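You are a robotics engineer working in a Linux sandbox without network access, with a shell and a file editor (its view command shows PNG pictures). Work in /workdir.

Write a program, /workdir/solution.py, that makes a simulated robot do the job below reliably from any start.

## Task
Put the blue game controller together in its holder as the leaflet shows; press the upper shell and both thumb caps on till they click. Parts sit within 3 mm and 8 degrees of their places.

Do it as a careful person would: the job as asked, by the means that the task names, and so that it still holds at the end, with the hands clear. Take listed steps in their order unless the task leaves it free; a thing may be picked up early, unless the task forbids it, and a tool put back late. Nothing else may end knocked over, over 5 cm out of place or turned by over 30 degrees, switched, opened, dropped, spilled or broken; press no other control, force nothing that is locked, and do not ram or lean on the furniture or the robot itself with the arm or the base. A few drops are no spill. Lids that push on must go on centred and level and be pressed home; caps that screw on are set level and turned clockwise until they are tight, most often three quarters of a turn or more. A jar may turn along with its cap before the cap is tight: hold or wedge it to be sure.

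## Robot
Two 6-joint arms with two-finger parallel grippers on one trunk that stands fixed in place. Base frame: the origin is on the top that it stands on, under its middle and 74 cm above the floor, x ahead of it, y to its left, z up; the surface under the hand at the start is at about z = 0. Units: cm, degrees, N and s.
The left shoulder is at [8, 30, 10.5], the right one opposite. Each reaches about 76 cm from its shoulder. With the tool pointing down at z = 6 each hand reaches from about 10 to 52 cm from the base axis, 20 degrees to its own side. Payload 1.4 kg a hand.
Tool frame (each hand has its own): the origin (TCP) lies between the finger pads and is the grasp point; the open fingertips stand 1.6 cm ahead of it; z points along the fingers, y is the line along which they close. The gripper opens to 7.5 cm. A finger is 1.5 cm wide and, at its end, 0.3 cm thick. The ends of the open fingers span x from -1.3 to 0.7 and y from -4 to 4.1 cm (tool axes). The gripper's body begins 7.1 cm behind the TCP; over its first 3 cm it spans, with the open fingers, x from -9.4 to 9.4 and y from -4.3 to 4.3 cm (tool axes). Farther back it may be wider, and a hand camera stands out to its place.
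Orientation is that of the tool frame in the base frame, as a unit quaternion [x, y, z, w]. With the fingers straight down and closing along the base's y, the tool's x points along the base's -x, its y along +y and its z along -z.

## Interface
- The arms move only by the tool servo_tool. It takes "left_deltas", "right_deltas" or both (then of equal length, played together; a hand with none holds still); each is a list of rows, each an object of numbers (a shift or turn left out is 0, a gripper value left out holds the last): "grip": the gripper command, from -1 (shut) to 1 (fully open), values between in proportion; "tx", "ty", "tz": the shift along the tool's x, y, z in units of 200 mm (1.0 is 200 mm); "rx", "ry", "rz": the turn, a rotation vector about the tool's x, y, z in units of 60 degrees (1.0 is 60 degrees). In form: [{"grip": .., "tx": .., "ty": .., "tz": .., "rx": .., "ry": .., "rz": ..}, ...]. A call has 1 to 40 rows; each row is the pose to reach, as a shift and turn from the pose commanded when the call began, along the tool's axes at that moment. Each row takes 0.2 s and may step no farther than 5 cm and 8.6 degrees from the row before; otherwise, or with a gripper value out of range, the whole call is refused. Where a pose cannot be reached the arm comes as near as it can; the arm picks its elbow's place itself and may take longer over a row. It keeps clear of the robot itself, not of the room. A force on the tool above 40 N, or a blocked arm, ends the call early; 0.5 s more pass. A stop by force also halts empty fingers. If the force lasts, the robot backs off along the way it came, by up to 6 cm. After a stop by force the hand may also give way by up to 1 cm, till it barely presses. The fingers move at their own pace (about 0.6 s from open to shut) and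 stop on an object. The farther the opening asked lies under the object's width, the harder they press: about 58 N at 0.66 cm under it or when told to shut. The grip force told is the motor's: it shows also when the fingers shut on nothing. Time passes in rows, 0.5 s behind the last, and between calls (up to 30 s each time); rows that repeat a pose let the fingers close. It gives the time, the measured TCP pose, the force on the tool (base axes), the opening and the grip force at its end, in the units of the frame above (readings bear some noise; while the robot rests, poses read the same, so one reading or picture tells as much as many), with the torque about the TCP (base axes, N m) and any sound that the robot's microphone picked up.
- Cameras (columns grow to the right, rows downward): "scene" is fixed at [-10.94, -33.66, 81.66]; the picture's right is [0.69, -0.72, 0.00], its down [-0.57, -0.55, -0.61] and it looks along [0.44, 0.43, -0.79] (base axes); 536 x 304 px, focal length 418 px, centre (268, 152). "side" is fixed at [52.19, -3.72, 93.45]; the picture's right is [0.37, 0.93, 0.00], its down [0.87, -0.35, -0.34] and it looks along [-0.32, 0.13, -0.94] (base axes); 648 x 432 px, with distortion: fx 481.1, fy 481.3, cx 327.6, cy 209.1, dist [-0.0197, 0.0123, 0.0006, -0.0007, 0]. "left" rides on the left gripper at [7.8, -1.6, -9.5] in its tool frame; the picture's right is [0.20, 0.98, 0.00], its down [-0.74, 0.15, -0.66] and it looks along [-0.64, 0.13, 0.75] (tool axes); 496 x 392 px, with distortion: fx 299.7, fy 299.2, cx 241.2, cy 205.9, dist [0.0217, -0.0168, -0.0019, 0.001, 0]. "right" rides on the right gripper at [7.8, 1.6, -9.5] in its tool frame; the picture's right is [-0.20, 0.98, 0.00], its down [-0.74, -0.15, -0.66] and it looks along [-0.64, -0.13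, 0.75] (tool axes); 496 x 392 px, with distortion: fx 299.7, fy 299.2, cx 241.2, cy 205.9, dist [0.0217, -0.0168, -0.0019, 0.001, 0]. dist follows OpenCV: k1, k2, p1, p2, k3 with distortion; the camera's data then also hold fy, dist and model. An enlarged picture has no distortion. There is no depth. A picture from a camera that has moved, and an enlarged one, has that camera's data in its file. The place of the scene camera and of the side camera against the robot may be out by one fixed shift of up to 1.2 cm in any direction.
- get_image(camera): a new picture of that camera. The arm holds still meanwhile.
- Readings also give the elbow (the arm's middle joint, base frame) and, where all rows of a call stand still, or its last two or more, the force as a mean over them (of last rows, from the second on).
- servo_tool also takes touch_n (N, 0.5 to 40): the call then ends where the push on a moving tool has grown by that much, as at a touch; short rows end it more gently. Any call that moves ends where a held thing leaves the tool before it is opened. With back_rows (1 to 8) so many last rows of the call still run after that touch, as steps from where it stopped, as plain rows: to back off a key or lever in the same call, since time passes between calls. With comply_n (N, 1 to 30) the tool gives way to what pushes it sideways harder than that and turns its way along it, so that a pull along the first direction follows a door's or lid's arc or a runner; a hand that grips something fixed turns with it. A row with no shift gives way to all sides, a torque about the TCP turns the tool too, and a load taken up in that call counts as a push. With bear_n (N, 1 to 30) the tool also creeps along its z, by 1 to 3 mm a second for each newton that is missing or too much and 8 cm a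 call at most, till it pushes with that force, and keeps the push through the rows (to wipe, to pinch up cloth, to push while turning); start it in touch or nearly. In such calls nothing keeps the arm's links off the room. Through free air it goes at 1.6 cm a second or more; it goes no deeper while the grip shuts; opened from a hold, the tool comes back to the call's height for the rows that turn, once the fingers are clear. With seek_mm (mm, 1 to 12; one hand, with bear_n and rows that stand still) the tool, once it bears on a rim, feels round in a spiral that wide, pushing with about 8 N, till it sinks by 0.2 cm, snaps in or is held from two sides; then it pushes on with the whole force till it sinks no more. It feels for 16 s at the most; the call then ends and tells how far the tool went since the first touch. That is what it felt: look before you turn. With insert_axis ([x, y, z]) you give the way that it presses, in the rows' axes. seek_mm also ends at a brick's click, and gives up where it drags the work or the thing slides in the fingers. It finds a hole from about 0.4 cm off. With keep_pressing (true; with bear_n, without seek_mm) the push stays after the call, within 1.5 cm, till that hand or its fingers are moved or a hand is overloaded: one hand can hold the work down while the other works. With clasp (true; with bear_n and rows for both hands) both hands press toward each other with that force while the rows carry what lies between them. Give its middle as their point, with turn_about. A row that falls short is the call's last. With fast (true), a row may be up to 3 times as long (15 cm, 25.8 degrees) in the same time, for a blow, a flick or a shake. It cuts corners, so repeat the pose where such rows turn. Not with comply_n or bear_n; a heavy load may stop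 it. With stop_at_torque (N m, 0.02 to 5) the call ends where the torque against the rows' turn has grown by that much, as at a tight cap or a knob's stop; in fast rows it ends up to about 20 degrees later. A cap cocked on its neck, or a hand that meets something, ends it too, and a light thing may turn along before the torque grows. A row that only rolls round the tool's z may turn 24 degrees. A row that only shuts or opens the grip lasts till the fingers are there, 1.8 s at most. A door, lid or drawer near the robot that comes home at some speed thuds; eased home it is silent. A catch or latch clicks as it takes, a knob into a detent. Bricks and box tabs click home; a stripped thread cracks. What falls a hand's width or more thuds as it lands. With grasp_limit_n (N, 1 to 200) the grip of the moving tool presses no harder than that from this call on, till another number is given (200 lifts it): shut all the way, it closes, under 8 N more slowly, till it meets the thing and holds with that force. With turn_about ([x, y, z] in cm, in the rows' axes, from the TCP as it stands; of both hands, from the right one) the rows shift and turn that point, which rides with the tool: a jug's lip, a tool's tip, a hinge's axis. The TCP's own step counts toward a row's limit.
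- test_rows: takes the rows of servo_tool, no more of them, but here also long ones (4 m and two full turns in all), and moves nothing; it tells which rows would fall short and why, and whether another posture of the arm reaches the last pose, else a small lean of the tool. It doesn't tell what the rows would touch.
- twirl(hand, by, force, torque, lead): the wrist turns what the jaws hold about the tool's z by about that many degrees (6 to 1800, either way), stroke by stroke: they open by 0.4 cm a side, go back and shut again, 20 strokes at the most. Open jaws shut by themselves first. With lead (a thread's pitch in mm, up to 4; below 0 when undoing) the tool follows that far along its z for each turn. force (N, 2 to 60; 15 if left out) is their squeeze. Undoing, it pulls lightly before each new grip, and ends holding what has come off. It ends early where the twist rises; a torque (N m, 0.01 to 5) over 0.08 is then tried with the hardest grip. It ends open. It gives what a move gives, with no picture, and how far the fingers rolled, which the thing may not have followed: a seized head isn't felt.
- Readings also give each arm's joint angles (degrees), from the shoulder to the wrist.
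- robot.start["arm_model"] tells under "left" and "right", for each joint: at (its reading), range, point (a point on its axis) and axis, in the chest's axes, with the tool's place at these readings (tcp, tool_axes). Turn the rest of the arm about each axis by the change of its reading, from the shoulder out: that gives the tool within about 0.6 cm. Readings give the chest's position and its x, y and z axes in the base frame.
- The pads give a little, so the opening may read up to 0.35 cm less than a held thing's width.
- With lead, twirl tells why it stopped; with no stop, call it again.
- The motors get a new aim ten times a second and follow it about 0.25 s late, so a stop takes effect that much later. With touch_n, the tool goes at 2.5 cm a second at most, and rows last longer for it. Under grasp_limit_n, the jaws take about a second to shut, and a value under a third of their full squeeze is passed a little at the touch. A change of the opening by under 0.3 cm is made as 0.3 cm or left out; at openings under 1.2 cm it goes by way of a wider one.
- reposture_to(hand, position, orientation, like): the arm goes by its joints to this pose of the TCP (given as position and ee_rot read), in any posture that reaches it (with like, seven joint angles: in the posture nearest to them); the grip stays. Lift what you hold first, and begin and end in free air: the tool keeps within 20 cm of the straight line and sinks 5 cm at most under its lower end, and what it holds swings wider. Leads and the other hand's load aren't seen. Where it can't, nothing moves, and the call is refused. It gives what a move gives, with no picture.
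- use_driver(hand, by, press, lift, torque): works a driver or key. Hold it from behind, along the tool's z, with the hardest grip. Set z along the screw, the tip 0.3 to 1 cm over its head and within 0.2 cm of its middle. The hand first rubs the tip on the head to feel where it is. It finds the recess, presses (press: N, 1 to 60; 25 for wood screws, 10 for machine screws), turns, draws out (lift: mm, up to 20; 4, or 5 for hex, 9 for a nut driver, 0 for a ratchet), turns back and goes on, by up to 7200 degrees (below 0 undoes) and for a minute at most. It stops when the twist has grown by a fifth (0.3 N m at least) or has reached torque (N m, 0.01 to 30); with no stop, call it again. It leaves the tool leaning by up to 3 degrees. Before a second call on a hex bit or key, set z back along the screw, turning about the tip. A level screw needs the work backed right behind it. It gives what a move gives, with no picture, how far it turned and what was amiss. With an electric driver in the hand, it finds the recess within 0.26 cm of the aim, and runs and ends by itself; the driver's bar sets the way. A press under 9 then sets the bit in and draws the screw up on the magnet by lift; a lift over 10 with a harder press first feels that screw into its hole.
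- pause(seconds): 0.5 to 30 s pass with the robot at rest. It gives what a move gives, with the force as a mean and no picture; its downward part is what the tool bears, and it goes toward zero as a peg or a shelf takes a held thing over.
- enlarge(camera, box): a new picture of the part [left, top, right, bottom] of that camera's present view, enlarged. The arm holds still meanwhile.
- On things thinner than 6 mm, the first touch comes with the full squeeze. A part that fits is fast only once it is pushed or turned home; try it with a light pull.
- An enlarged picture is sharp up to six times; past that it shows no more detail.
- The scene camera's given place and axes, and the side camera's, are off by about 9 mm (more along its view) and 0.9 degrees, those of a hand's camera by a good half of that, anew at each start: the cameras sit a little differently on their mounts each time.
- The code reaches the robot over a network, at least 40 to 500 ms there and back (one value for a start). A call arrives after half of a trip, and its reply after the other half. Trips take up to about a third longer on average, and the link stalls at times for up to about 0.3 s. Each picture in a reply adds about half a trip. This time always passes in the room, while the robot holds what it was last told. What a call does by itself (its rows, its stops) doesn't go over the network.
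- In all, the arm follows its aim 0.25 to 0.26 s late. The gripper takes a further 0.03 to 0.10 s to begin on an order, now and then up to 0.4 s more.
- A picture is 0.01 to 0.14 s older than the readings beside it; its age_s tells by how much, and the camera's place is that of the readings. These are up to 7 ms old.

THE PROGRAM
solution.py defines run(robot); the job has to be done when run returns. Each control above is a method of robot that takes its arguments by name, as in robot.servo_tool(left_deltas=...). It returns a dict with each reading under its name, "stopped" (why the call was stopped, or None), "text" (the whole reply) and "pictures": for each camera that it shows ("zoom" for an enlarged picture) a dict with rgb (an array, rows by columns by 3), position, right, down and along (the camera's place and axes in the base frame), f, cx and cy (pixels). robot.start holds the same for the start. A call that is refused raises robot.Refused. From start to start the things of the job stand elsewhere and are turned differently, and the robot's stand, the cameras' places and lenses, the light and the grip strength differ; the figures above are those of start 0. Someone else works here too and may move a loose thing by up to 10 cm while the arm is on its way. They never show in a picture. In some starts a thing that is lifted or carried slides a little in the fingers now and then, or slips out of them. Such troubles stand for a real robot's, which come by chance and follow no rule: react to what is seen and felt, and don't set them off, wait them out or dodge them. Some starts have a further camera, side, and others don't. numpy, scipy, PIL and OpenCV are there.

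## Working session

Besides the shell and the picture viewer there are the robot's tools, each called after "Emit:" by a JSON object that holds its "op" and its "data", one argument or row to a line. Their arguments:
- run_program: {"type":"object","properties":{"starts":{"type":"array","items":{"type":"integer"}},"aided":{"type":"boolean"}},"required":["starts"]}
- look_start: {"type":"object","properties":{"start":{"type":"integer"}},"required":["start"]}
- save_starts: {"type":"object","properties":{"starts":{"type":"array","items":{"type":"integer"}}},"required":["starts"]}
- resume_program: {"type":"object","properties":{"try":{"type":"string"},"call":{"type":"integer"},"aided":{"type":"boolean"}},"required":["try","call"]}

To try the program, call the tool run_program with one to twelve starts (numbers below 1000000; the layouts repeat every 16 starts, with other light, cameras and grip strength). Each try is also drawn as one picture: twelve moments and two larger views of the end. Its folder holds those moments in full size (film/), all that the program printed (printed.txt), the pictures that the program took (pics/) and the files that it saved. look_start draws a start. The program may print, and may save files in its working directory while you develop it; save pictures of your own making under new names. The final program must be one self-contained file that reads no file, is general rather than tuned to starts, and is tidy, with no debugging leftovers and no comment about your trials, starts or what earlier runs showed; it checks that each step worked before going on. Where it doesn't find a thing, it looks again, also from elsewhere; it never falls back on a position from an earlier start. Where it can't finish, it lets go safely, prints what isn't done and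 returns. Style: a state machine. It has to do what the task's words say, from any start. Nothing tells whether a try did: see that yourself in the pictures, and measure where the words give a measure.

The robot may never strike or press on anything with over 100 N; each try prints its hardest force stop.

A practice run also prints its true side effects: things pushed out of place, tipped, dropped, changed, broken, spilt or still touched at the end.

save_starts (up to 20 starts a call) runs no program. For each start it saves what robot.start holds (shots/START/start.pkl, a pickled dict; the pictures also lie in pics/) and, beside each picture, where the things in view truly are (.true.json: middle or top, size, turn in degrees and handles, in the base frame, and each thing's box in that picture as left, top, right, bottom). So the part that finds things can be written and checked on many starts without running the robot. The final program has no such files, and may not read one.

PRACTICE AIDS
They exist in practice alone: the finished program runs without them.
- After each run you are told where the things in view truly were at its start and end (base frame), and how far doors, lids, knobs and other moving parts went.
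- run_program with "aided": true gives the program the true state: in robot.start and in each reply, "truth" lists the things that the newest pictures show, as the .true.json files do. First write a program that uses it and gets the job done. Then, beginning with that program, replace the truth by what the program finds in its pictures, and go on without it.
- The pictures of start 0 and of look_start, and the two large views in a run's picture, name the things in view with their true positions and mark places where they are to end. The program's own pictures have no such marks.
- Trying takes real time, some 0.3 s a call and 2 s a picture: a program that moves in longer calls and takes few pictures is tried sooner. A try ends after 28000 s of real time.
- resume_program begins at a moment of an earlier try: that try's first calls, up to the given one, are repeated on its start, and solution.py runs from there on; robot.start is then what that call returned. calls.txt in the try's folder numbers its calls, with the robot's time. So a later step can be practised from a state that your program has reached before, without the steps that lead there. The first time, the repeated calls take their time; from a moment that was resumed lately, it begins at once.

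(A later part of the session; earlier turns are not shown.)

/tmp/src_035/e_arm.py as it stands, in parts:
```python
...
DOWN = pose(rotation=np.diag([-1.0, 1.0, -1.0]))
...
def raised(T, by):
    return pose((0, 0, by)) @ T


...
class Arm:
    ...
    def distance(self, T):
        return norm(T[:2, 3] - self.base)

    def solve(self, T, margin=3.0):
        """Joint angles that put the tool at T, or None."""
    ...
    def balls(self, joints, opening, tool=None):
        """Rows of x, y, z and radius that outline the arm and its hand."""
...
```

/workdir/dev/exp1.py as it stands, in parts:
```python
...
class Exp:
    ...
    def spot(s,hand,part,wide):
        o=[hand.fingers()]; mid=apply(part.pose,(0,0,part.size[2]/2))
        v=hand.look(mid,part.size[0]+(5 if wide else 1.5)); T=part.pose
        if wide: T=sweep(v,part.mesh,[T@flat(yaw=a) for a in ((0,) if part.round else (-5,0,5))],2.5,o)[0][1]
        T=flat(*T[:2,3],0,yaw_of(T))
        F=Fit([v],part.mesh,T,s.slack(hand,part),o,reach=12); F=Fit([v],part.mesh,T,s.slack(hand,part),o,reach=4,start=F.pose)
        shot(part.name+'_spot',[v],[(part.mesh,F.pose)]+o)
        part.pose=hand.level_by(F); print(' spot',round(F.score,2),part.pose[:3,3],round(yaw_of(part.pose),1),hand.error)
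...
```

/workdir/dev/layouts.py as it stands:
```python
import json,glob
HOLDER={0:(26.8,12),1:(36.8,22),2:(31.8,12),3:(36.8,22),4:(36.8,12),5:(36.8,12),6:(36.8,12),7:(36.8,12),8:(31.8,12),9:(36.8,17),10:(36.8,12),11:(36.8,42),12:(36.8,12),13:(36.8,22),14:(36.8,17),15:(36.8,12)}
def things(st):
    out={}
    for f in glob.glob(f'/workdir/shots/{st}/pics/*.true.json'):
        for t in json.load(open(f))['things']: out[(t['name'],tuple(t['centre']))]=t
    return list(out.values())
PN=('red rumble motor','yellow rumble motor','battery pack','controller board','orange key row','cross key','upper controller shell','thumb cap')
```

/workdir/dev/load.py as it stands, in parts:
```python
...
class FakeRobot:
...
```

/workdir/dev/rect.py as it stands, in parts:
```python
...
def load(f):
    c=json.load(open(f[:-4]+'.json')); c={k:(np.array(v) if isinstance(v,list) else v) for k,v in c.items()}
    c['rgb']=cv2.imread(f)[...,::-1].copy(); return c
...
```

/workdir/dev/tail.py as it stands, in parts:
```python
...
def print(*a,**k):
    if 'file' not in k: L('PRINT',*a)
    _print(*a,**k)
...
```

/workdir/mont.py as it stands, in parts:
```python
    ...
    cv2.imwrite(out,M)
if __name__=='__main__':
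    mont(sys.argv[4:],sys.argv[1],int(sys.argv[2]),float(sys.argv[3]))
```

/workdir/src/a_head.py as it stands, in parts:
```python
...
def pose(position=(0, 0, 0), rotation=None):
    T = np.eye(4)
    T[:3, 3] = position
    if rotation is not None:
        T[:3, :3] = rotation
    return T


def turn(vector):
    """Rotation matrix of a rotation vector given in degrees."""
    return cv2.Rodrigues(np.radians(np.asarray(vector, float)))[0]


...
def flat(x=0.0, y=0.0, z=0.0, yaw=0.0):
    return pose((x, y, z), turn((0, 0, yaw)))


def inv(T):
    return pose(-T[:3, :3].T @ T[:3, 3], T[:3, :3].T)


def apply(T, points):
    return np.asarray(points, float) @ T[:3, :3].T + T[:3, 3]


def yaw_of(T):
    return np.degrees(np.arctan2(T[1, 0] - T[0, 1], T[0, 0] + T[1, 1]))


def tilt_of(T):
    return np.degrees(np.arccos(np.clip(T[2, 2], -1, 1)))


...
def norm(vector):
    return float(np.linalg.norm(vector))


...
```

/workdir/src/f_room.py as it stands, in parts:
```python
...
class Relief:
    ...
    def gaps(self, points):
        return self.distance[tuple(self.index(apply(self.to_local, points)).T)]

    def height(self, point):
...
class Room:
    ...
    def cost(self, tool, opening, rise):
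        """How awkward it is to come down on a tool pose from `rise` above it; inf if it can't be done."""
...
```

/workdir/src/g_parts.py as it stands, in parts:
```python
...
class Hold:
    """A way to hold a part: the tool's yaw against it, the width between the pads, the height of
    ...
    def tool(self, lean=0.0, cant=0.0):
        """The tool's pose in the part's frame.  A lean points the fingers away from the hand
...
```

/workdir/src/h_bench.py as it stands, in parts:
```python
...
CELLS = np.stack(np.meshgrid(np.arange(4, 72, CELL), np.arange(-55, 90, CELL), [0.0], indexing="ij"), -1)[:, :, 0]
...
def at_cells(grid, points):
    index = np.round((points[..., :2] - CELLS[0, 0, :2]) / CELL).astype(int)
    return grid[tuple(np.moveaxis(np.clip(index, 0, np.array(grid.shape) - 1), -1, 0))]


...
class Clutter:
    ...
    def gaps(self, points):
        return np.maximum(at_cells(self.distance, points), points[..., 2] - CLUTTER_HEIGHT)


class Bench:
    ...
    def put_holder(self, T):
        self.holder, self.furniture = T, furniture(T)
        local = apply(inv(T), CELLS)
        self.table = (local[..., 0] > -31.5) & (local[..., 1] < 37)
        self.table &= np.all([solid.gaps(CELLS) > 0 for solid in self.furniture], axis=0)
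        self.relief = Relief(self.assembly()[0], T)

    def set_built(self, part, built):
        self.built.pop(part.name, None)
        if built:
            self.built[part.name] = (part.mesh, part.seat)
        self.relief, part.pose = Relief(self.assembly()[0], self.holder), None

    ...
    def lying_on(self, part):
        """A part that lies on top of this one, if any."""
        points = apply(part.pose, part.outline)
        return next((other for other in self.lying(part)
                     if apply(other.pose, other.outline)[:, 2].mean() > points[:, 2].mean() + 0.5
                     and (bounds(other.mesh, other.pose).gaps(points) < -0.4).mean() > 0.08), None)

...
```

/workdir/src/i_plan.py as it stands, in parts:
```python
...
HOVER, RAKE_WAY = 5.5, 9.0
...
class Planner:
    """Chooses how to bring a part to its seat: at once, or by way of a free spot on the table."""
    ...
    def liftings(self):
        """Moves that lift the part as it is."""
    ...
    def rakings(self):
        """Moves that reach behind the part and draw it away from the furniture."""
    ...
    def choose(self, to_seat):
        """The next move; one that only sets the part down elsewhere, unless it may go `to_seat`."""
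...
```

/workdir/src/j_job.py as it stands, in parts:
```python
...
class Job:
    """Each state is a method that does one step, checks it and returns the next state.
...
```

```bash
cd /workdir && cat dev/tail.py dev/r.py dev/load.py dev/ck.py; cat lg
```

```text
# ======== dev tail: logging, checkpoints
import pickle, time, os, glob, sys
np.set_printoptions(precision=2,suppress=True,linewidth=200)
NAMES={'red motor':'red rumble motor','yellow motor':'yellow rumble motor','battery':'battery pack','board':'controller board','key row':'orange key row','cross key':'cross key','upper shell':'upper controller shell','left thumb cap':'thumb cap','right thumb cap':'thumb cap'}
class D: fmax=0; clock=0; n=0; calls=0; t0=time.time(); job=None; state=''; fits=[]; log=open('log.txt','w'); truth={}; stop=None; cpu=0
def L(*a): print(f'[{D.calls} {time.time()-D.t0:.0f}s]',*a,file=D.log,flush=True)
_print=print
def print(*a,**k):
    if 'file' not in k: L('PRINT',*a)
    _print(*a,**k)
def vpack(v): return dict(jpg=cv2.imencode('.png',np.clip(v.rgb,0,255).astype('u1'))[1],f=v.f,centre=v.centre,pose=v.pose.copy())
def shot(tag,views,placed):
    ims=[]
    for v in views:
        im=np.clip(255*(np.maximum(v.rgb,0)/255)**0.8,0,255).astype('u1')[...,::-1].copy()
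        for k,(mesh,T) in enumerate(placed[:1]):
            e=Edges(v,mesh,T,list(placed[1:]),spacing=4)
            if len(e):
                e.search(3); g,b=e.match(T,1.2)
                for p,bb in zip(e.pixels,b): im[int(round(p[1])),int(round(p[0]))]=(0,255,0) if bb>0.4 else (0,0,255)
        ims.append(cv2.resize(im,(496,392)))
    D.n+=1; os.makedirs('f',exist_ok=True); name='f/%03d_%s'%(D.n,tag.replace(' ','_')); cv2.imwrite(name+'.jpg',np.hstack(ims)); return name
def mname(mesh):
    for p in D.job.bench.parts:
        if p.mesh is mesh: return p.name
    return 'assembly'
_close_fit=close_fit
def close_fit(views,mesh,guess,slack,others=(),*a,**k):
    f=_close_fit(views,mesh,guess,slack,others,*a,**k); f.args=(views,mesh,guess,slack,others)
    if sys._getframe(1).f_code.co_name not in ('<genexpr>','<listcomp>','locate','best_fit'): note(f,sys._getframe(1).f_code.co_name)
    return f
def note(f,who,extra=''):
    views,mesh,guess,slack,others=f.args
    name=shot(f'{who}_{mname(mesh)}_{f.score:.2f}',views,[(mesh,f.pose),*others])
    pickle.dump(dict(views=[vpack(v) for v in views],mesh=vars(mesh),guess=guess,slack=slack,others=[(vars(m),T) for m,T in others],pose=f.pose),open(name+'.pkl','wb'))
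    L(f'   #{D.n} {who} {mname(mesh)} score {f.score:.2f} n {f.count} at',f.pose[:3,3],f'yaw {yaw_of(f.pose):.1f} tilt {tilt_of(f.pose):.1f} moved',step_between(guess,f.pose),extra)
_locate=Bench.locate
def locate(s,*a,**k):
    f=_locate(s,*a,**k); note(f,'locate',a[0].name); return f
Bench.locate=locate
_choose=Job.choose_move
def choose(s,part):
    _choose(s,part); m=s.move; t=m.source@m.grasp
    L('  move',m.hand.name,m.part.name,f'cost {m.cost:.1f}',(m.hold.yaw,round(m.hold.width,2),np.round(m.hold.middle,1).tolist()),'open %.1f'%m.opening,'tool yaw %.0f tilt %.0f'%(yaw_of(t@inv(DOWN)),180-tilt_of(t)),'from',m.source[:3,3],'tilt %.0f'%tilt_of(m.source),'spot',None if m.spot is None else (m.spot[:2,3],round(yaw_of(m.spot)),round(tilt_of(m.spot))),'' if m.pull is None else m.pull,'AT' if m.at_hand() else '')
Job.choose_move=choose
_measure=Job.measure
def measure(s,*a,**k):
    m=_measure(s,*a,**k); L('  miss',m,'F',s.hand.force,'grip',step_between(np.eye(4),s.move.grasp@s.grip),'err',s.hand.error); return m
Job.measure=measure
_reck=reckoned
def reckoned(seen,eye,expected,*a):
    T=_reck(seen,eye,expected,*a)
    if sys._getframe(1).f_code.co_name!='fit_held': L('  reckoned off',seen+T[:3,3]-expected,'shift',T[:3,3])
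    return T
def post(s):
    b=s.bench; ims=[]
    for c in b.cameras+[s.hand]: ims.append(cv2.resize(c.look().rgb[...,::-1].astype('u1'),(600,392)))
    for c in b.cameras+[s.hand]: ims.append(cv2.resize(c.look(s.hand.pose[:3,3]-(0,0,2),16).rgb[...,::-1].astype('u1'),(600,392)))
    k=len(ims)//2; cv2.imwrite('post.jpg',np.vstack([np.hstack(ims[:k]),np.hstack(ims[k:])]))
    if s.part and NAMES[s.part.name] in D.truth: t=D.truth[NAMES[s.part.name]]; L('  truth',t['name'],t['centre'],t['yaw'],t['tilt'],t['foot_top_z'],'hand',s.hand.pose[:3,3],s.hand.opening)
    return True
_top=TopView.__init__
def top(s,view,shown):
    _top(s,view,shown); im=np.clip(view.sample(view.project(CELLS)[0]),0,255).astype('u1')[...,::-1]*shown[...,None]; c=np.zeros_like(im); c[shown&s.bare]=(60,90,60)
    for t,col in dict(warm=(0,140,255),blue=(255,80,0),green=(0,255,0),light=(255,255,255),dark=(255,0,255)).items(): c[shown&s.tints[t]]=col
    D.n+=1; os.makedirs('f',exist_ok=True); cv2.imwrite('f/%03d_top.png'%D.n,np.hstack([im[::-1,::-1],c[::-1,::-1]])); pickle.dump(dict(view=vpack(view),shown=shown),open('f/%03d_top.pkl'%D.n,'wb'))
TopView.__init__=top
class Spy:
    def __init__(s,r): s.r=r; s.start=r.start; s.Refused=r.Refused
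    def __getattr__(s,n):
        def call(**k):
            t=time.time(); out=getattr(s.r,n)(**k); D.calls+=1; D.cpu+=time.time()-t
            for t in sorted(out.get('truth',[]) or [],key=lambda t:t['centre'][2]): D.truth[t['name']]=t
            D.fmax=max(D.fmax,out.get('left_ft_force',[0,0,0])[2]); D.clock=out.get('clock',0)
            if out.get('stopped'): L('  STOP',out['stopped'])
            x=[p for p in out['text'].split('\n') if not p.startswith(('clock','left_','right_','chest','left joints','right joints','stops so far'))]
            x=[p for p in x if p.strip() and not p.startswith('(')] if n=='servo_tool' else [p for p in x if 'sound' in p or 'click' in p]
            if x: L('  SAYS',x)
            return out
        return call
def save(job,name):
    b=job.bench; m=job.move; H=lambda h:dict(error=h.error,doubt=h.doubt,mount=h.mount,home=h.home,aim=h.aim,calibrated=h.calibrated)
    d=dict(state=name,calls=D.calls,holder=b.holder,built={k:T for k,(_,T) in b.built.items()},free=b.free,taken=b.taken,poses=[p.pose for p in b.parts],parts=[{k:getattr(p,k) for k in ('fallen','shifted','failed_grasps','false_places','setbacks','moves','pressings')} for p in b.parts],clicks=job.link.clicks,
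           left=H(b.left),right=H(b.right),hand=job.hand.name,part=job.part and job.part.name,start=D.start,cams={c.name:c.lens.pose for c in b.cameras},
           job={k:v for k,v in vars(job).items() if k not in ('bench','hand','part','move','find_holder','link','cover')},cover=job.cover and job.cover.name,
           move=m and dict(part=m.part.name,hand=m.hand.name,hold=vars(m.hold),rest={k:v for k,v in vars(m).items() if k not in ('part','hand','hold')}))
    os.makedirs('ck',exist_ok=True); pickle.dump({k:v for k,v in d.items() if k!='start'},open('ck/%04d.pkl'%D.calls,'wb'))
def restore(job,d,reply):
    b=job.bench; P={p.name:p for p in b.parts}
    if d['holder'] is not None: b.put_holder(d['holder'])
    for k,T in d['built'].items(): b.built[k]=(P[k].mesh,P[k].seat) if k in P else b.built[k]
    b.free,b.taken=d['free'],d['taken']
    for p,T in zip(b.parts,d['poses']): p.pose=T
    for p,x in zip(b.parts,d.get('parts',[])): vars(p).update(x)
    for c in b.cameras: c.lens.pose=d['cams'][c.name]
    for n in ('left','right'):
        h=getattr(b,n)
        if reply is not None: h.note(reply); h.aim=h.read
        vars(h).update(d[n])
    job.cover=P.get(d.get('cover'))
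    if b.holder is not None: b.put_holder(b.holder)
    job.hand=getattr(b,d['hand']); job.part=P.get(d['part']); vars(job).update(d['job'])
    if d['move']:
        m=d['move']; job.move=Move.__new__(Move); vars(job.move).update(m['rest']); job.move.part=P[m['part']]; job.move.hand=getattr(b,m['hand'])
        job.move.hold=Hold(*[m['hold'][k] for k in ('yaw','width','tip','middle','frame') if k in m['hold']])
    D.calls=d['calls']; job.link.clicks=d.get('clicks',0)
def wrap_state(name):
    f=getattr(Job,name)
    def g(s):
        L('==',name,s.part.name if s.part else '',f'(t {D.clock:.0f})'); save(s,name)
        if D.stop and D.stop(s,name): return None
        D.fmax=0
        try: r=f(s)
        finally:
            if name=='press': L('  bore',D.fmax)
        if name=='survey':
            for p in s.bench.parts: L('  found',p.name,None if p.pose is None else (p.pose[:3,3],round(yaw_of(p.pose))))
        if name in ('inspect','approach') and NAMES[s.part.name] in D.truth: t=D.truth[NAMES[s.part.name]]; L('  truth',t['centre'],t['yaw'],t['tilt'],t['foot_top_z'])
        return r
    g.__name__=name; setattr(Job,name,g)
for _n,_f in list(vars(Job).items()):
    if callable(_f) and getattr(_f,'__code__',None) and _f.__code__.co_argcount==1 and _n in STATES if 'STATES' in globals() else _n in ('find_holder','take_bearings','survey','next_part','search','plan','approach','grasp','set_aside','carry','insert','press','release','inspect','recover','give_up','finish','review','come_down','rake'): wrap_state(_n)
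RESUME=None
def run(robot):
    spy=Spy(robot); D.start=None
    if robot.start['clock']>0:
        reply=robot.start; spy.start=pickle.load(open(RESUME[0]+'/start.pkl','rb')); pickle.dump(spy.start,open('start.pkl','wb'))
        D.job=job=Job(spy); d=pickle.load(open(RESUME[0]+'/ck/%04d.pkl'%RESUME[1],'rb')); restore(job,d,reply)
        first=getattr(job,RESUME[2] if len(RESUME)>2 else d['state']); job.find_holder=lambda:first
    else:
        pickle.dump(dict(robot.start),open('start.pkl','wb')); D.job=job=Job(spy)
    job.run(); L('END')
D.stop=lambda s,n: (n in ('recover','give_up') or D.calls>1100) and post(s)
import pickle,sys,time,json,os,glob
sys.path.insert(0,'/workdir'); sys.path.insert(0,'/workdir/dev')
for f in sorted(glob.glob('/workdir/src/[a-z]_*.py')): exec(compile(open(f).read(),f,'exec'))
from layouts import *
np.set_printoptions(precision=2,suppress=True,linewidth=200)
class FakeRobot:
    Refused=KeyError
    def __init__(s,st): s.start=pickle.load(open(f'/workdir/shots/{st}/start.pkl','rb'))
    def get_image(s,camera): return dict(s.start,text='')
    def enlarge(s,camera,box):
        v=View(s.start['pictures'][camera]); k=v.width/(box[2]-box[0])
        M=np.float32([[k,0,-k*box[0]+(k-1)/2],[0,k,-k*box[1]+(k-1)/2]])
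        return {'text':'','pictures':{'zoom':dict(rgb=cv2.warpAffine(v.rgb,M,(v.width,v.height),flags=cv2.INTER_CUBIC),f=v.f*k,cx=k*(v.centre[0]+.5-box[0]),cy=k*(v.centre[1]+.5-box[1]))}}
def draw(view,placed,gamma=0.8,scale=1):
    im=np.clip(255*(np.maximum(view.rgb,0)/255)**gamma,0,255).astype('u1')[...,::-1].copy()
    if scale!=1: im=cv2.resize(im,None,fx=scale,fy=scale,interpolation=cv2.INTER_CUBIC)
    for k,(mesh,T) in enumerate(placed):
        e=Edges(view,mesh,T,placed[:k]+placed[k+1:],spacing=4)
        if len(e):
            e.search(3); g,b=e.match(T,1.2)
            for p,bb in zip(e.pixels,b): cv2.circle(im,tuple(np.round((p+0.5)*scale-0.5).astype(int)),1 if scale>1.4 else 0,(0,255,0) if bb>0.4 else (0,0,255),-1)
    return im
def grid(ims,cols,path='/tmp/m.png'):
    h=max(i.shape[0] for i in ims); w=max(i.shape[1] for i in ims)
    ims=[np.pad(i,((0,h-i.shape[0]),(0,w-i.shape[1]),(0,0))) for i in ims]
    ims+=[ims[0]*0]*(-len(ims)%cols)
    cv2.imwrite(path,np.vstack([np.hstack(ims[i:i+cols]) for i in range(0,len(ims),cols)]))
exec(open('/workdir/dev/load.py').read())
_src=open('/workdir/dev/tail.py').read()
exec(_src[_src.index('def restore'):_src.index('def wrap_state')])
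class D: calls=0
def from_ck(run,calls):
    class R: start=pickle.load(open(f'/workdir/runs/{run}/start.pkl','rb'))
    job=Job(R); d=pickle.load(open(f'/workdir/runs/{run}/ck/%04d.pkl'%calls,'rb')); restore(job,d,None); return job
#!/bin/bash
# lg RUN [pattern to drop]
grep -v "${2:-#}" /workdir/runs/$1*/log.txt | sed 's/ err .*//; s/  */ /g' | cut -c1-${3:-190}
```

```bash
cd /workdir && cat dev/layouts.py; ls shots | head -40; nproc; python3 - <<'E'
exec(open('/workdir/dev/load.py').read())
t=things(7)
print(type(t))
for k in t: print(k, t[k] if isinstance(t,dict) else '')
E
```

```text
import json,glob
HOLDER={0:(26.8,12),1:(36.8,22),2:(31.8,12),3:(36.8,22),4:(36.8,12),5:(36.8,12),6:(36.8,12),7:(36.8,12),8:(31.8,12),9:(36.8,17),10:(36.8,12),11:(36.8,42),12:(36.8,12),13:(36.8,22),14:(36.8,17),15:(36.8,12)}
def things(st):
    out={}
    for f in glob.glob(f'/workdir/shots/{st}/pics/*.true.json'):
        for t in json.load(open(f))['things']: out[(t['name'],tuple(t['centre']))]=t
    return list(out.values())
PN=('red rumble motor','yellow rumble motor','battery pack','controller board','orange key row','cross key','upper controller shell','thumb cap')
0
1
10
11
12
13
14
15
2
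3
4
5
6
7
8
9
2
<class 'list'>
{'name': 'red rumble motor', 'centre': [16.6, 0.3, 1.2], 'size': [2.0, 2.0, 2.3], 'yaw': 105.0, 'tilt': 0, 'foot_top_z': [0.0, 2.3]} 
{'name': 'yellow rumble motor', 'centre': [45.6, 20.8, 1.2], 'size': [2.0, 2.0, 2.3], 'yaw': 177.0, 'tilt': 0, 'foot_top_z': [0.0, 2.3], 'box': [80, 132, 116, 167]} 
{'name': 'battery pack', 'centre': [30.4, 39.7, 0.6], 'size': [4.8, 3.0, 1.1], 'yaw': -94.0, 'tilt': 0, 'foot_top_z': [0.0, 1.1], 'box': [448, -2, 475, 5]} 
{'name': 'controller board', 'centre': [18.3, 30.5, 1.1], 'size': [12.4, 4.4, 2.1], 'yaw': -88.0, 'tilt': 0, 'foot_top_z': [0.0, 2.1]} 
{'name': 'cross key', 'centre': [13.1, 24.4, 0.9], 'size': [2.5, 2.5, 1.7], 'yaw': -93.0, 'tilt': 0, 'foot_top_z': [0.0, 1.7]} 
{'name': 'orange key row', 'centre': [28.1, 10.0, 0.9], 'size': [5.0, 0.9, 1.7], 'yaw': -105.0, 'tilt': 0, 'foot_top_z': [0.0, 1.7]} 
{'name': 'upper controller shell', 'centre': [35.4, -6.4, 1.0], 'size': [15.9, 9.1, 1.9], 'yaw': -86.0, 'tilt': 0, 'foot_top_z': [0.0, 1.9]} 
{'name': 'thumb cap', 'centre': [37.1, -23.3, 0.9], 'size': [2.0, 2.0, 1.7], 'yaw': -83.0, 'tilt': 0, 'foot_top_z': [0.0, 1.7]} 
{'name': 'thumb cap', 'centre': [23.3, -9.0, 0.9], 'size': [2.0, 2.0, 1.7], 'yaw': 172.0, 'tilt': 0, 'foot_top_z': [0.0, 1.7]} 
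{'name': 'small board rest', 'centre': [46.5, 31.0, 0.7], 'size': [8.6, 2.6, 1.4], 'yaw': -90.0, 'tilt': 0, 'foot_top_z': [0.0, 1.4], 'box': [177, 153, 284, 203]} 
{'name': 'key switch', 'centre': [32.8, -30.5, 0.8], 'size': [1.6, 1.6, 1.5], 'yaw': -90.0, 'tilt': 0, 'foot_top_z': [0.0, 1.5]} 
{'name': 'keypad board', 'centre': [47.0, -35.0, 2.4], 'size': [19.2, 4.0, 2.0], 'yaw': -90.0, 'tilt': 0, 'foot_top_z': [1.4, 3.4]} 
{'name': 'key switch', 'centre': [33.2, -25.5, 0.8], 'size': [1.6, 1.6, 1.5], 'yaw': -90.0, 'tilt': 0, 'foot_top_z': [0.0, 1.5]} 
{'name': 'key switch', 'centre': [33.2, -35.5, 0.8], 'size': [1.6, 1.6, 1.5], 'yaw': -90.0, 'tilt': 0, 'foot_top_z': [0.0, 1.5]} 
{'name': 'long board rest', 'centre': [47.0, -35.0, 0.7], 'size': [13.0, 2.4, 1.4], 'yaw': -90.0, 'tilt': 0, 'foot_top_z': [0.0, 1.4]} 
{'name': 'key switch', 'centre': [27.4, -30.5, 0.8], 'size': [1.6, 1.6, 1.5], 'yaw': -90.0, 'tilt': 0, 'foot_top_z': [0.0, 1.5]} 
```

```bash
cd /workdir && cat > dev/s1.py <<'E'
exec(open('/workdir/dev/load.py').read())
TN={'red rumble motor':0,'yellow rumble motor':1,'battery pack':2,'controller board':3,'orange key row':4,'cross key':5,'upper controller shell':6}
def setup(st):
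    job=Job(FakeRobot(st)); b=job.bench
    b.put_holder(flat(*HOLDER[st],0,-90)); caps=[7,8]
    for t in things(st):
        k=TN.get(t['name'],caps.pop(0) if t['name']=='thumb cap' and caps else None)
        if k is None: 
            c=np.array(t['centre']); loc=apply(inv(flat(*c[:2],0,t['yaw'])),CELLS)
            if t['size'][0]<22 and t['foot_top_z'][0]<2 and 'holder' not in t['name'] and 'lower' not in t['name']:
                b.taken|=(np.abs(loc[...,:2])<np.array(t['size'][:2])/2+0.2).all(-1)
            continue
        p=b.parts[k]; p.pose=flat(*t['centre'][:2],0,t['yaw'])@p.upright[0]
        p.pose=raised(p.pose,t['foot_top_z'][0])
    b.free=~b.taken&b.table
    return job
if __name__=='__main__':
  for st in map(int,sys.argv[1:]):
    job=setup(st); b=job.bench
    for p in b.parts:
        if p.pose is None: print(st,p.name,'not listed'); continue
        t0=time.time(); m=Planner(b,p).choose(True)
        if m is None: print(st,p.name,'NO WAY',p.pose[:3,3]); continue
        t=m.source@m.grasp
        if m.spot is not None or m.pull is not None or m.cost>4: print(st,m.hand.name,m.part.name,f'cost {m.cost:.1f}',(m.hold.yaw,round(m.hold.width,2),np.round(m.hold.middle,1).tolist()),'open %.1f'%m.opening,'tool yaw %.0f tilt %.0f'%(yaw_of(t@inv(DOWN)),180-tilt_of(t)),'from',m.source[:3,3],'spot',None if m.spot is None else (m.spot[:2,3],round(yaw_of(m.spot))),'' if m.pull is None else m.pull,'%.1fs'%(time.time()-t0),'on it:',getattr(b.lying_on(p),'name',None))
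        p.pose=None; b.set_built(p,True)
E
time python3 dev/s1.py 0 1 2 3 4 5 6 7 8 9 10 11 12 13 14 15 2>&1 | tail -70
```

```text
0 right battery cost 0.9 (0, 3.02, [0.0, 0.0]) open 4.6 tool yaw 15 tilt 15 from [35.9  5.2  0. ] spot (array([16.5,  0. ]), 90)  0.3s on it: None
0 left board cost 1.3 (0, 1.58, [5, 0]) open 3.2 tool yaw -5 tilt 0 from [26.3 35.8  0. ] spot (array([24. , 32.5]), -60)  0.6s on it: None
0 right cross key cost 0.6 (90, 2.2, [0.0, 0.0]) open 3.8 tool yaw -52 tilt 0 from [ 44.2 -16.1   0. ] spot (array([16.5,  0. ]), 0)  0.2s on it: None
0 right upper shell cost 0.3 (180, 5.59, [0.0, 1.8]) open 7.2 tool yaw 100 tilt 0 from [ 23.71 -11.82   0.  ] spot (array([16.42, -7.54]), -60)  0.5s on it: None
0 left left thumb cap cost 2.4 (90, 2.0, [0.0, 0.0]) open 3.6 tool yaw -31 tilt 27 from [39.9 20.4  0. ] spot (array([31.5, 30. ]), -120)  2.3s on it: None
1 left board cost 0.5 (270, 2.4, [0.0, -0.8]) open 4.0 tool yaw -24 tilt 0 from [23.1 46.5  0. ] spot (array([31.5, 40. ]), -150)  2.2s on it: None
1 right left thumb cap cost 2.8 (90, 2.0, [0.0, 0.0]) open 3.6 tool yaw 38 tilt 27 from [45.1 13.2  0. ] spot (array([24. ,  2.5]), 0)  1.1s on it: None
1 left right thumb cap cost 32.7 (90, 2.0, [0.0, 0.0]) open 3.6 tool yaw 104 tilt 30 from [48.4 20.9  0. ] spot (array([26.5, 15. ]), 150)  3.5s on it: None
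2 left board cost 0.4 (45, 0.42, [5, 0]) open 2.4 tool yaw 4 tilt 15 from [39.6 34.1 -0.1] spot (array([29. , 32.5]), -90)  0.4s on it: None
2 right key row cost 0.1 (90, 4.39, [0.0, 0.0]) open 6.0 tool yaw 78 tilt 0 from [ 19.5 -15.7   0. ] spot (array([19.,  0.]), 0)  0.1s on it: None
2 left cross key cost 0.3 (45, 2.12, [0.0, 0.0]) open 3.7 tool yaw -23 tilt 0 from [9.8 9.2 0. ] spot (array([21.5,  5. ]), -150)  0.3s on it: None
2 right upper shell cost 0.6 (180, 5.59, [0.0, 1.8]) open 7.2 tool yaw 108 tilt 0 from [ 31.51 -10.43   0.  ] spot (array([16.41,  2.5 ]), -90)  0.2s on it: None
3 right upper shell cost 0.6 (180, 5.59, [0.0, 1.8]) open 7.2 tool yaw -31 tilt 0 from [36.05 -5.02  0.  ] spot (array([21.41,  0.  ]), -90)  2.0s on it: None
4 left yellow motor cost 1.0 (90, 1.98, [0.0, 0.0]) open 3.6 tool yaw -25 tilt 15 from [21.1 39.5  0. ] spot (array([29., 25.]), -30)  1.6s on it: None
4 right left thumb cap cost 2.3 (90, 2.0, [0.0, 0.0]) open 3.6 tool yaw 59 tilt 27 from [48.1  7.7  0. ] spot (array([24. ,  2.5]), 0)  0.8s on it: None
4 left right thumb cap cost 4.2 (90, 2.0, [0.0, 0.0]) open 3.6 tool yaw 96 tilt 0 from [48.7 20.3  0. ] spot None  0.6s on it: None
5 left red motor cost 5.3 (60, 1.98, [0.0, 0.0]) open 3.6 tool yaw -71 tilt 0 from [12.6 -0.5  0. ] spot None  0.4s on it: None
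5 left board cost 2.7 (0, 1.58, [-5, 0]) open 3.2 tool yaw 112 tilt 0 from [44.3 36.4  0. ] spot (array([34. , 32.5]), -30)  2.1s on it: None
5 right key row cost 9.3 (0, 0.84, [-1.2, 0.0]) open 2.4 tool yaw 23 tilt 35 from [ 59.8 -13.    0. ] spot (array([24.,  0.]), 30)  0.4s on it: None
5 right upper shell cost 0.1 (180, 5.59, [0.0, 1.8]) open 7.2 tool yaw 73 tilt 0 from [32.51 -8.67  0.  ] spot (array([21.41, -2.5 ]), -90)  0.3s on it: None
5 right left thumb cap cost 2.3 (90, 2.0, [0.0, 0.0]) open 3.6 tool yaw 53 tilt 27 from [47.   5.5  0. ] spot (array([24. ,  2.5]), 0)  0.8s on it: None
6 right red motor cost 0.7 (90, 1.98, [0.0, 0.0]) open 3.6 tool yaw 38 tilt 15 from [42.4 -2.8  0. ] spot (array([26.5,  2.5]), 0)  0.7s on it: None
6 right board cost 0.9 (270, 2.4, [0.0, -0.8]) open 4.0 tool yaw -17 tilt 0 from [21.2  9.1  0. ] spot (array([16.5, -2.5]), 180)  1.5s on it: None
6 right key row cost 0.0 (0, 0.84, [0.0, 0.0]) open 2.4 tool yaw 34 tilt 0 from [ 29.2 -12.9   0. ] spot (array([19.,  0.]), 30)  0.2s on it: None
6 right upper shell cost 0.4 (180, 5.59, [0.0, 1.8]) open 7.2 tool yaw 86 tilt 0 from [ 40.41 -13.89   0.  ] spot (array([16.41,  5.  ]), -90)  0.4s on it: None
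6 left right thumb cap cost 4.3 (90, 2.0, [0.0, 0.0]) open 3.6 tool yaw -64 tilt 36 from [49.  16.3  0. ] spot (array([36.5, 25. ]), -90)  1.3s on it: None
7 left battery cost 5.0 (0, 3.02, [0.0, 0.0]) open 4.6 tool yaw 86 tilt 36 from [30.4 39.7  0. ] spot (array([36.5, 30. ]), 0)  0.3s on it: None
7 left board cost 1.6 (0, 1.58, [5, 0]) open 3.2 tool yaw -88 tilt 0 from [18.3 30.5  0. ] spot (array([34. , 32.5]), -60)  0.8s on it: None
7 left cross key cost 5.0 (90, 2.2, [0.0, 0.0]) open 3.8 tool yaw -3 tilt 30 from [13.1 24.4  0. ] spot (array([26.5, 15. ]), 150)  1.0s on it: None
7 right upper shell cost 0.4 (180, 5.59, [0.0, 1.8]) open 7.2 tool yaw 94 tilt 0 from [35.31 -6.41  0.  ] spot (array([18.91,  2.5 ]), -90)  0.3s on it: None
7 right left thumb cap cost 0.0 (90, 2.0, [0.0, 0.0]) open 3.6 tool yaw 7 tilt 0 from [ 37.1 -23.3   0. ] spot (array([21.5,  0. ]), 0)  0.3s on it: None
8 left board cost 1.5 (270, 1.58, [-5, 0]) open 3.2 tool yaw 3 tilt 0 from [15.  24.5  0. ] spot (array([31.5, 30. ]), 0)  2.5s on it: None
8 right key row cost 0.0 (90, 4.39, [0.0, 0.0]) open 6.0 tool yaw 71 tilt 0 from [13.9 -9.3  0. ] spot (array([16.5,  0. ]), 0)  0.3s on it: None
8 right upper shell cost 0.1 (0, 5.59, [0.0, 1.8]) open 7.2 tool yaw -5 tilt 0 from [ 33.19 -17.49   0.  ] spot (array([19.  , -5.09]), 0)  1.7s on it: None
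8 right left thumb cap cost 3.8 (90, 2.0, [0.0, 0.0]) open 3.6 tool yaw 33 tilt 27 from [45.5  5.5  0. ] spot (array([21.5,  2.5]), 0)  0.9s on it: None
8 right right thumb cap cost 3.5 (90, 2.0, [0.0, 0.0]) open 3.6 tool yaw 80 tilt 27 from [44.  11.3  0. ] spot (array([21.5,  2.5]), 0)  1.0s on it: None
9 left yellow motor cost 4.4 (90, 1.98, [0.0, 0.0]) open 3.6 tool yaw -128 tilt 30 from [49.4 15.3  0. ] spot (array([26.5, 12.5]), 150)  1.6s on it: None
9 left battery cost 2.8 (180, 3.02, [0.0, 0.0]) open 4.6 tool yaw -65 tilt 27 from [46.4 25.4  0. ] spot (array([34., 35.]), 180)  0.4s on it: None
9 left key row cost 3.2 (0, 0.84, [0.0, 0.0]) open 2.4 tool yaw 11 tilt 30 from [11.5  5.1  0. ] spot (array([14.,  5.]), 30)  2.4s on it: None
9 right left thumb cap cost 0.7 (90, 2.0, [0.0, 0.0]) open 3.6 tool yaw 30 tilt 15 from [ 46.9 -11.2   0. ] spot (array([24.,  0.]), 0)  0.6s on it: None
10 left board cost 19.3 (195, 0.42, [-5, 0]) open 2.4 tool yaw -6 tilt 27 from [54.5 40.7  0. ] spot (array([36.5, 32.5]), -150)  1.4s on it: None
10 right key row cost 2.6 (0, 0.84, [1.2, 0.0]) open 2.4 tool yaw 52 tilt 27 from [44.7  4.5  0. ] spot (array([24. ,  2.5]), 30)  0.5s on it: None
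10 right upper shell cost 0.3 (180, 5.59, [0.0, 1.8]) open 7.2 tool yaw 81 tilt 0 from [35.71 -9.59  0.  ] spot (array([18.91,  0.  ]), -90)  0.5s on it: None
10 right right thumb cap cost 0.7 (90, 2.0, [0.0, 0.0]) open 3.6 tool yaw 40 tilt 15 from [45.7 -1.4  0. ] spot (array([24.,  0.]), 0)  0.6s on it: None
11 left board cost 2.0 (180, 1.58, [5, 0]) open 3.2 tool yaw 37 tilt 15 from [33.4 65.6  0. ] spot (array([24. , 57.5]), -90)  0.7s on it: None
11 left left thumb cap cost 74.1 (90, 2.0, [0.0, 0.0]) open 3.6 tool yaw 126 tilt 30 from [49.8 46.8  0. ] spot (array([36.5, 27.5]), 180)  1.5s on it: None
12 left battery cost 1.9 (0, 3.02, [0.0, 0.0]) open 4.6 tool yaw 21 tilt 15 from [35.7 36.7  0. ] spot (array([36.5, 30. ]), 0)  0.1s on it: None
12 left board cost 5.0 (90, 2.4, [0.0, -0.8]) open 4.0 tool yaw -2 tilt 0 from [20.3 24.5  0. ] spot None  0.6s on it: None
12 right key row cost 0.2 (90, 4.39, [0.0, 0.0]) open 6.0 tool yaw 96 tilt 0 from [ 22.2 -12.5   0. ] spot (array([21.5,  0. ]), 0)  0.2s on it: None
12 right cross key cost 2.4 (45, 2.12, [0.0, 0.0]) open 3.7 tool yaw 70 tilt 27 from [45.9  5.8  0. ] spot (array([24. ,  2.5]), 0)  0.3s on it: None
12 right upper shell cost 0.4 (0, 5.59, [0.0, 1.8]) open 7.2 tool yaw 88 tilt 0 from [40.49 -9.4   0.  ] spot (array([19.  ,  2.41]), 0)  1.1s on it: None
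12 right right thumb cap cost 4.4 (90, 2.0, [0.0, 0.0]) open 3.6 tool yaw 79 tilt 36 from [49.7 11.4  0. ] spot (array([24. ,  2.5]), 0)  1.8s on it: None
14 right key row cost 2.5 (0, 0.84, [0.0, 0.0]) open 2.4 tool yaw 1 tilt 27 from [45.6  7.5  0. ] spot (array([24. ,  7.5]), 30)  0.4s on it: None
14 right upper shell cost 0.3 (0, 5.59, [0.0, 1.8]) open 7.2 tool yaw 89 tilt 0 from [38.69 -7.8   0.  ] spot (array([ 19.  , -10.09]), 0)  1.9s on it: None
15 left battery cost 34.4 (90, 4.8, [0.0, 0.0]) open 5.7 tool yaw 10 tilt 36 from [58.7 39.5  0. ] spot (array([34. , 27.5]), -120)  0.3s on it: None
15 left board cost 0.4 (195, 0.42, [-5, 0]) open 2.4 tool yaw -1 tilt 15 from [37.7 33.9  0. ] spot (array([36.5, 30. ]), -150)  0.6s on it: None
15 right cross key cost 0.0 (90, 2.2, [0.0, 0.0]) open 3.8 tool yaw 51 tilt 0 from [ 18.6 -11.1   0. ] spot (array([19.,  0.]), 0)  0.1s on it: None
15 right upper shell cost 0.5 (180, 5.59, [0.0, 1.8]) open 7.2 tool yaw 90 tilt 0 from [ 39.91 -10.1    0.  ] spot (array([16.41, -5.  ]), -90)  0.8s on it: None
15 right right thumb cap cost 2.3 (90, 2.0, [0.0, 0.0]) open 3.6 tool yaw 27 tilt 27 from [ 51.2 -12.6   0. ] spot (array([24.,  0.]), -30)  1.0s on it: None
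real	1m11.648s
user	1m10.888s
sys	0m0.721s
```

```bash
cd /workdir && grep -h "move.*thumb" runs/031_start1/log.txt runs/035_start11/log.txt | cut -c1-200; cat > /tmp/a.py <<'E'
exec(open('/workdir/dev/s1.py').read().split("if __name__")[0])
for st,k in ((1,8),(11,7),(10,3),(15,2)):
    job=setup(st); b=job.bench
    for p in b.parts[:k]: p.pose=None; b.set_built(p,True)
    p=b.parts[k]; P=Planner(b,p); print(st,p.name,p.pose[:3,3],[(t['name'],t['centre'],t['size']) for t in things(st) if np.hypot(*(np.array(t['centre'][:2])-p.pose[:2,3]))<12])
    ms=sorted(P.liftings(),key=lambda m:m.cost)
    for m in ms[:4]:
        t=m.source@m.grasp; r=P.rooms[m.hand]; j=r.arm.solve(t); balls=r.arm.balls(j,m.opening,t)
        print('  ',m.hand.name,round(m.cost,1),'yaw %.0f tilt %.0f'%(yaw_of(t@inv(DOWN)),180-tilt_of(t)),r.gaps(j,t,m.opening),[round(float((x.gaps(balls[:,:3])-balls[:,3]).min()),1) for x in r.loose],[round(float((x.gaps(balls[:,:3])-balls[:,3]).min()),1) for x in r.fixed],j)
    if p.broad: print('rakes',sorted(round(m.cost,1) for m in P.rakings()))
E
python3 /tmp/a.py
```

```text
[385 571s]   move left left thumb cap cost 4.6 (90, 2.0, (0.0, 0.0)) open 3.6 tool yaw -90 tilt 0 from [45.28 13.24  0.  ] spot None
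[456 665s]   move left right thumb cap cost 1.5 (60, 2.0, (0.0, 0.0)) open 3.6 tool yaw -120 tilt 0 from [48.47 21.19  0.  ] spot None
[343 588s]   move left left thumb cap cost 2.3 (90, 2.0, (0.0, 0.0)) open 3.6 tool yaw 15 tilt 27 from [49.99 46.62  0.  ] spot (array([36.5, 27.5]), -120)
[367 606s]   move left left thumb cap cost 0.0 (120, 2.0, (0.0, 0.0)) open 3.6 tool yaw -0 tilt 0 from [36.42 27.43  0.  ] spot None
[429 678s]   move left right thumb cap cost 0.2 (90, 2.0, (0.0, 0.0)) open 3.6 tool yaw 75 tilt 0 from [18.11 37.77  0.  ] spot None
1 right thumb cap [48.4 20.9  0. ] [('thumb cap', [45.1, 13.2, 0.9], [2.0, 2.0, 1.7]), ('thumb cap', [48.4, 20.9, 0.9], [2.0, 2.0, 1.7]), ('lower controller shell', [36.8, 22.0, 1.7], [15.9, 9.1, 2.1])]
   left 32.7 yaw 104 tilt 30 (np.float64(2.791037934381329), np.float64(-0.3952407916742713)) [-0.4, 3.0] [2.8, 36.8, 17.4, 21.5] [ -4.71  31.95  97.15  45.57  60.43 100.7 ]
   left 35.7 yaw 104 tilt 30 (np.float64(2.791037934381329), np.float64(-0.3952407916742713)) [-0.4, 3.0] [2.8, 36.8, 17.4, 21.5] [ -4.71  31.95  97.15  45.57  60.43 100.7 ]
   left 74.6 yaw -1 tilt 43 (np.float64(3.365893192080316), np.float64(-1.0559909706661297)) [-1.1, 4.5] [4.9, 35.2, 22.0, 16.6] [ 14.93  13.36 121.38   3.11  99.45  10.29]
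   left 77.6 yaw -1 tilt 43 (np.float64(3.365893192080316), np.float64(-1.0559909706661297)) [-1.1, 4.5] [4.9, 35.2, 22.0, 16.6] [ 14.93  13.36 121.38   3.11  99.45  10.29]
11 left thumb cap [49.8 46.8  0. ] [('thumb cap', [49.8, 46.8, 0.9], [2.0, 2.0, 1.7])]
   left 74.1 yaw 126 tilt 30 (np.float64(2.3026149108321405), np.float64(-0.9944487245360101)) [11.5, -1.0, 1.6] [2.3, 36.3, 9.3, 26.6] [-36.69  46.14  72.94  61.31  60.    89.2 ]
   left 76.8 yaw 126 tilt 30 (np.float64(2.5669409883193026), np.float64(-0.9944487245360101)) [11.5, -1.0, 1.6] [2.6, 36.3, 9.3, 26.6] [-36.69  46.14  72.94  61.31  60.    89.2 ]
   left 90.9 yaw 141 tilt 30 (np.float64(2.4748392444001865), np.float64(-1.1071501606854035)) [12.7, -1.1, 1.5] [2.5, 37.6, 11.8, 25.8] [-36.15  36.38  90.02  45.19  61.09 107.02]
   left 92.3 yaw -99 tilt 30 (np.float64(0.3328784127389639), np.float64(-0.9723285705565887)) [12.7, -1.0, 1.5] [0.3, 27.1, 24.9, 21.7] [  -5.8    36.43   89.94   45.24  118.9  -106.97]
10 board [54.5 40.7  0. ] [('controller board', [54.5, 40.7, 1.1], [12.4, 4.4, 2.1]), ('small board rest', [49.5, 33.1, 0.7], [8.6, 2.6, 1.4])]
   left 19.3 yaw -6 tilt 27 (np.float64(1.145891143218364), np.float64(2.0)) [20.8, 23.4, 25.2, 11.3, 26.3, 2.6, 2.0] [1.1, 56.2, 1.4, 22.7] [-10.79  47.53  59.78  46.7   82.45 -15.06]
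   left 21.3 yaw 24 tilt 43 (np.float64(0.6950385853947125), np.float64(0.6580361637968726)) [17.6, 22.8, 24.0, 13.0, 24.9, 2.6, 0.7] [0.7, 55.3, 2.1, 21.8] [ -6.72  33.84  89.74  14.74 101.69  12.82]
   left 22.3 yaw -6 tilt 27 (np.float64(1.145891143218364), np.float64(2.5)) [20.8, 23.4, 25.2, 11.3, 26.3, 2.6, 2.5] [1.1, 56.2, 1.4, 22.7] [-10.79  47.53  59.78  46.7   82.45 -15.06]
   left 23.9 yaw 24 tilt 43 (np.float64(0.6950385853947125), np.float64(0.6580361637968726)) [17.6, 22.8, 24.0, 13.0, 24.9, 2.6, 0.7] [0.7, 55.3, 2.1, 21.8] [ -6.72  33.84  89.74  14.74 101.69  12.82]
rakes []
15 battery [58.7 39.5  0. ] [('battery pack', [58.7, 39.5, 0.6], [4.8, 3.0, 1.1])]
   left 34.4 yaw 10 tilt 36 (np.float64(0.36405991679895777), np.float64(0.5)) [1.8, 20.6, 24.6, 29.1, 17.1, 36.2, 2.6, 0.5] [0.6, 55.9, 0.4, 22.4] [-10.25  37.5   82.41  24.08  89.85  -0.2 ]
   left 46.4 yaw 10 tilt 43 (np.float64(0.6159150567105414), np.float64(-0.22146314078401685)) [0.1, 20.3, 24.7, 28.9, 16.8, 36.6, 2.7, -0.2] [0.6, 55.8, 0.6, 22.3] [-10.26  32.9   93.6   10.5   89.82  -0.19]
rakes []
```

```bash
cd /workdir && python3 - <<'E'
import re
p='src/f_room.py'; s=open(p).read()
s=s.replace("""        return self.distance[tuple(self.index(apply(self.to_local, points)).T)]
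""","""        local = apply(self.to_local, points)
        index = self.index(local)
        beyond = np.linalg.norm(local - self.CORNER - self.STEP * index, axis=1)
        return np.where(beyond < self.STEP, self.distance[tuple(index.T)], np.hypot(self.distance[tuple(index.T)], beyond))
""")
open(p,'w').write(s)
E
cat > /tmp/b.py <<'E'
exec(open('/workdir/dev/s1.py').read().split("if __name__")[0])
for st,k in ((15,2),(10,3)):
    job=setup(st); b=job.bench
    for p in b.parts[:k]: p.pose=None; b.set_built(p,True)
    part=p=b.parts[k]; P=Planner(b,p); print(yaw_of(p.pose),b.holder[:3,3])
    elbow_room=b.elbow_room(part,True)
    def crowding(T): return sum(max(12 - solid.gaps(apply(T, part.middle)), 0) ** 2 for solid in b.furniture) / 10
    for yaw in range(0,360,15):
      for lean in (15,27,36,43):
        behind = turn((0, 0, yaw))[:, 0]
        reach = (part.outline @ behind).max() + 1.2 + part.size[2] * np.tan(np.radians(lean))
        hold, pull = Hold(yaw, 2.0, 0.35, reach * behind[:2]), -RAKE_WAY * part.pose[:3, :3] @ behind
        end = pose(pull) @ part.pose
        way = [apply(pose(share * pull) @ part.pose, part.outline) for share in (0.5, 0.75, 1.0)]
        r=P.rooms[b.left]; t=part.pose@hold.tool(lean); j=r.arm.solve(t)
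        if crowding(end) < crowding(part.pose) - 2:
            balls=r.arm.balls(j,2.0,t) if j is not None else None
            print(yaw,lean,pull,round(crowding(end),1),round(crowding(part.pose),1),at_cells(elbow_room, np.vstack(way)).min(),j is not None and [round(float((x.gaps(balls[:,:3])-balls[:,3]).min()),1) for x in r.fixed],r.cost(t,2.0,HOVER))
E
python3 /tmp/a.py | grep -v "^   "; python3 /tmp/b.py
```

```text
1 right thumb cap [48.4 20.9  0. ] [('thumb cap', [45.1, 13.2, 0.9], [2.0, 2.0, 1.7]), ('thumb cap', [48.4, 20.9, 0.9], [2.0, 2.0, 1.7]), ('lower controller shell', [36.8, 22.0, 1.7], [15.9, 9.1, 2.1])]
11 left thumb cap [49.8 46.8  0. ] [('thumb cap', [49.8, 46.8, 0.9], [2.0, 2.0, 1.7])]
10 board [54.5 40.7  0. ] [('controller board', [54.5, 40.7, 1.1], [12.4, 4.4, 2.1]), ('small board rest', [49.5, 33.1, 0.7], [8.6, 2.6, 1.4])]
rakes []
15 battery [58.7 39.5  0. ] [('battery pack', [58.7, 39.5, 0.6], [4.8, 3.0, 1.1])]
rakes []
100.0 [36.8 12.   0. ]
159.0 [36.8 12.   0. ]
210 15 [-8.89 -1.41  0.  ] 4.9 7.0 0.0 False inf
210 27 [-8.89 -1.41  0.  ] 4.9 7.0 0.0 [3.1, 56.8, -1.5, 23.3] inf
210 36 [-8.89 -1.41  0.  ] 4.9 7.0 0.0 [3.6, 56.6, -1.3, 23.1] inf
210 43 [-8.89 -1.41  0.  ] 4.9 7.0 0.0 [3.2, 56.4, -1.1, 22.9] inf
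225 15 [-8.22 -3.66  0.  ] 3.3 7.0 0.0 False inf
225 27 [-8.22 -3.66  0.  ] 3.3 7.0 0.0 [3.7, 57.0, -4.3, 23.5] inf
225 36 [-8.22 -3.66  0.  ] 3.3 7.0 0.0 [3.4, 56.6, -3.7, 23.1] inf
225 43 [-8.22 -3.66  0.  ] 3.3 7.0 0.0 [2.7, 56.4, -3.2, 22.9] inf
240 15 [-6.99 -5.66  0.  ] 3.4 7.0 0.0 False inf
240 27 [-6.99 -5.66  0.  ] 3.4 7.0 0.0 [3.4, 57.0, -5.9, 23.5] inf
240 36 [-6.99 -5.66  0.  ] 3.4 7.0 0.0 [3.0, 56.5, -5.0, 23.0] inf
240 43 [-6.99 -5.66  0.  ] 3.4 7.0 0.0 [2.4, 56.3, -4.3, 22.8] inf
```

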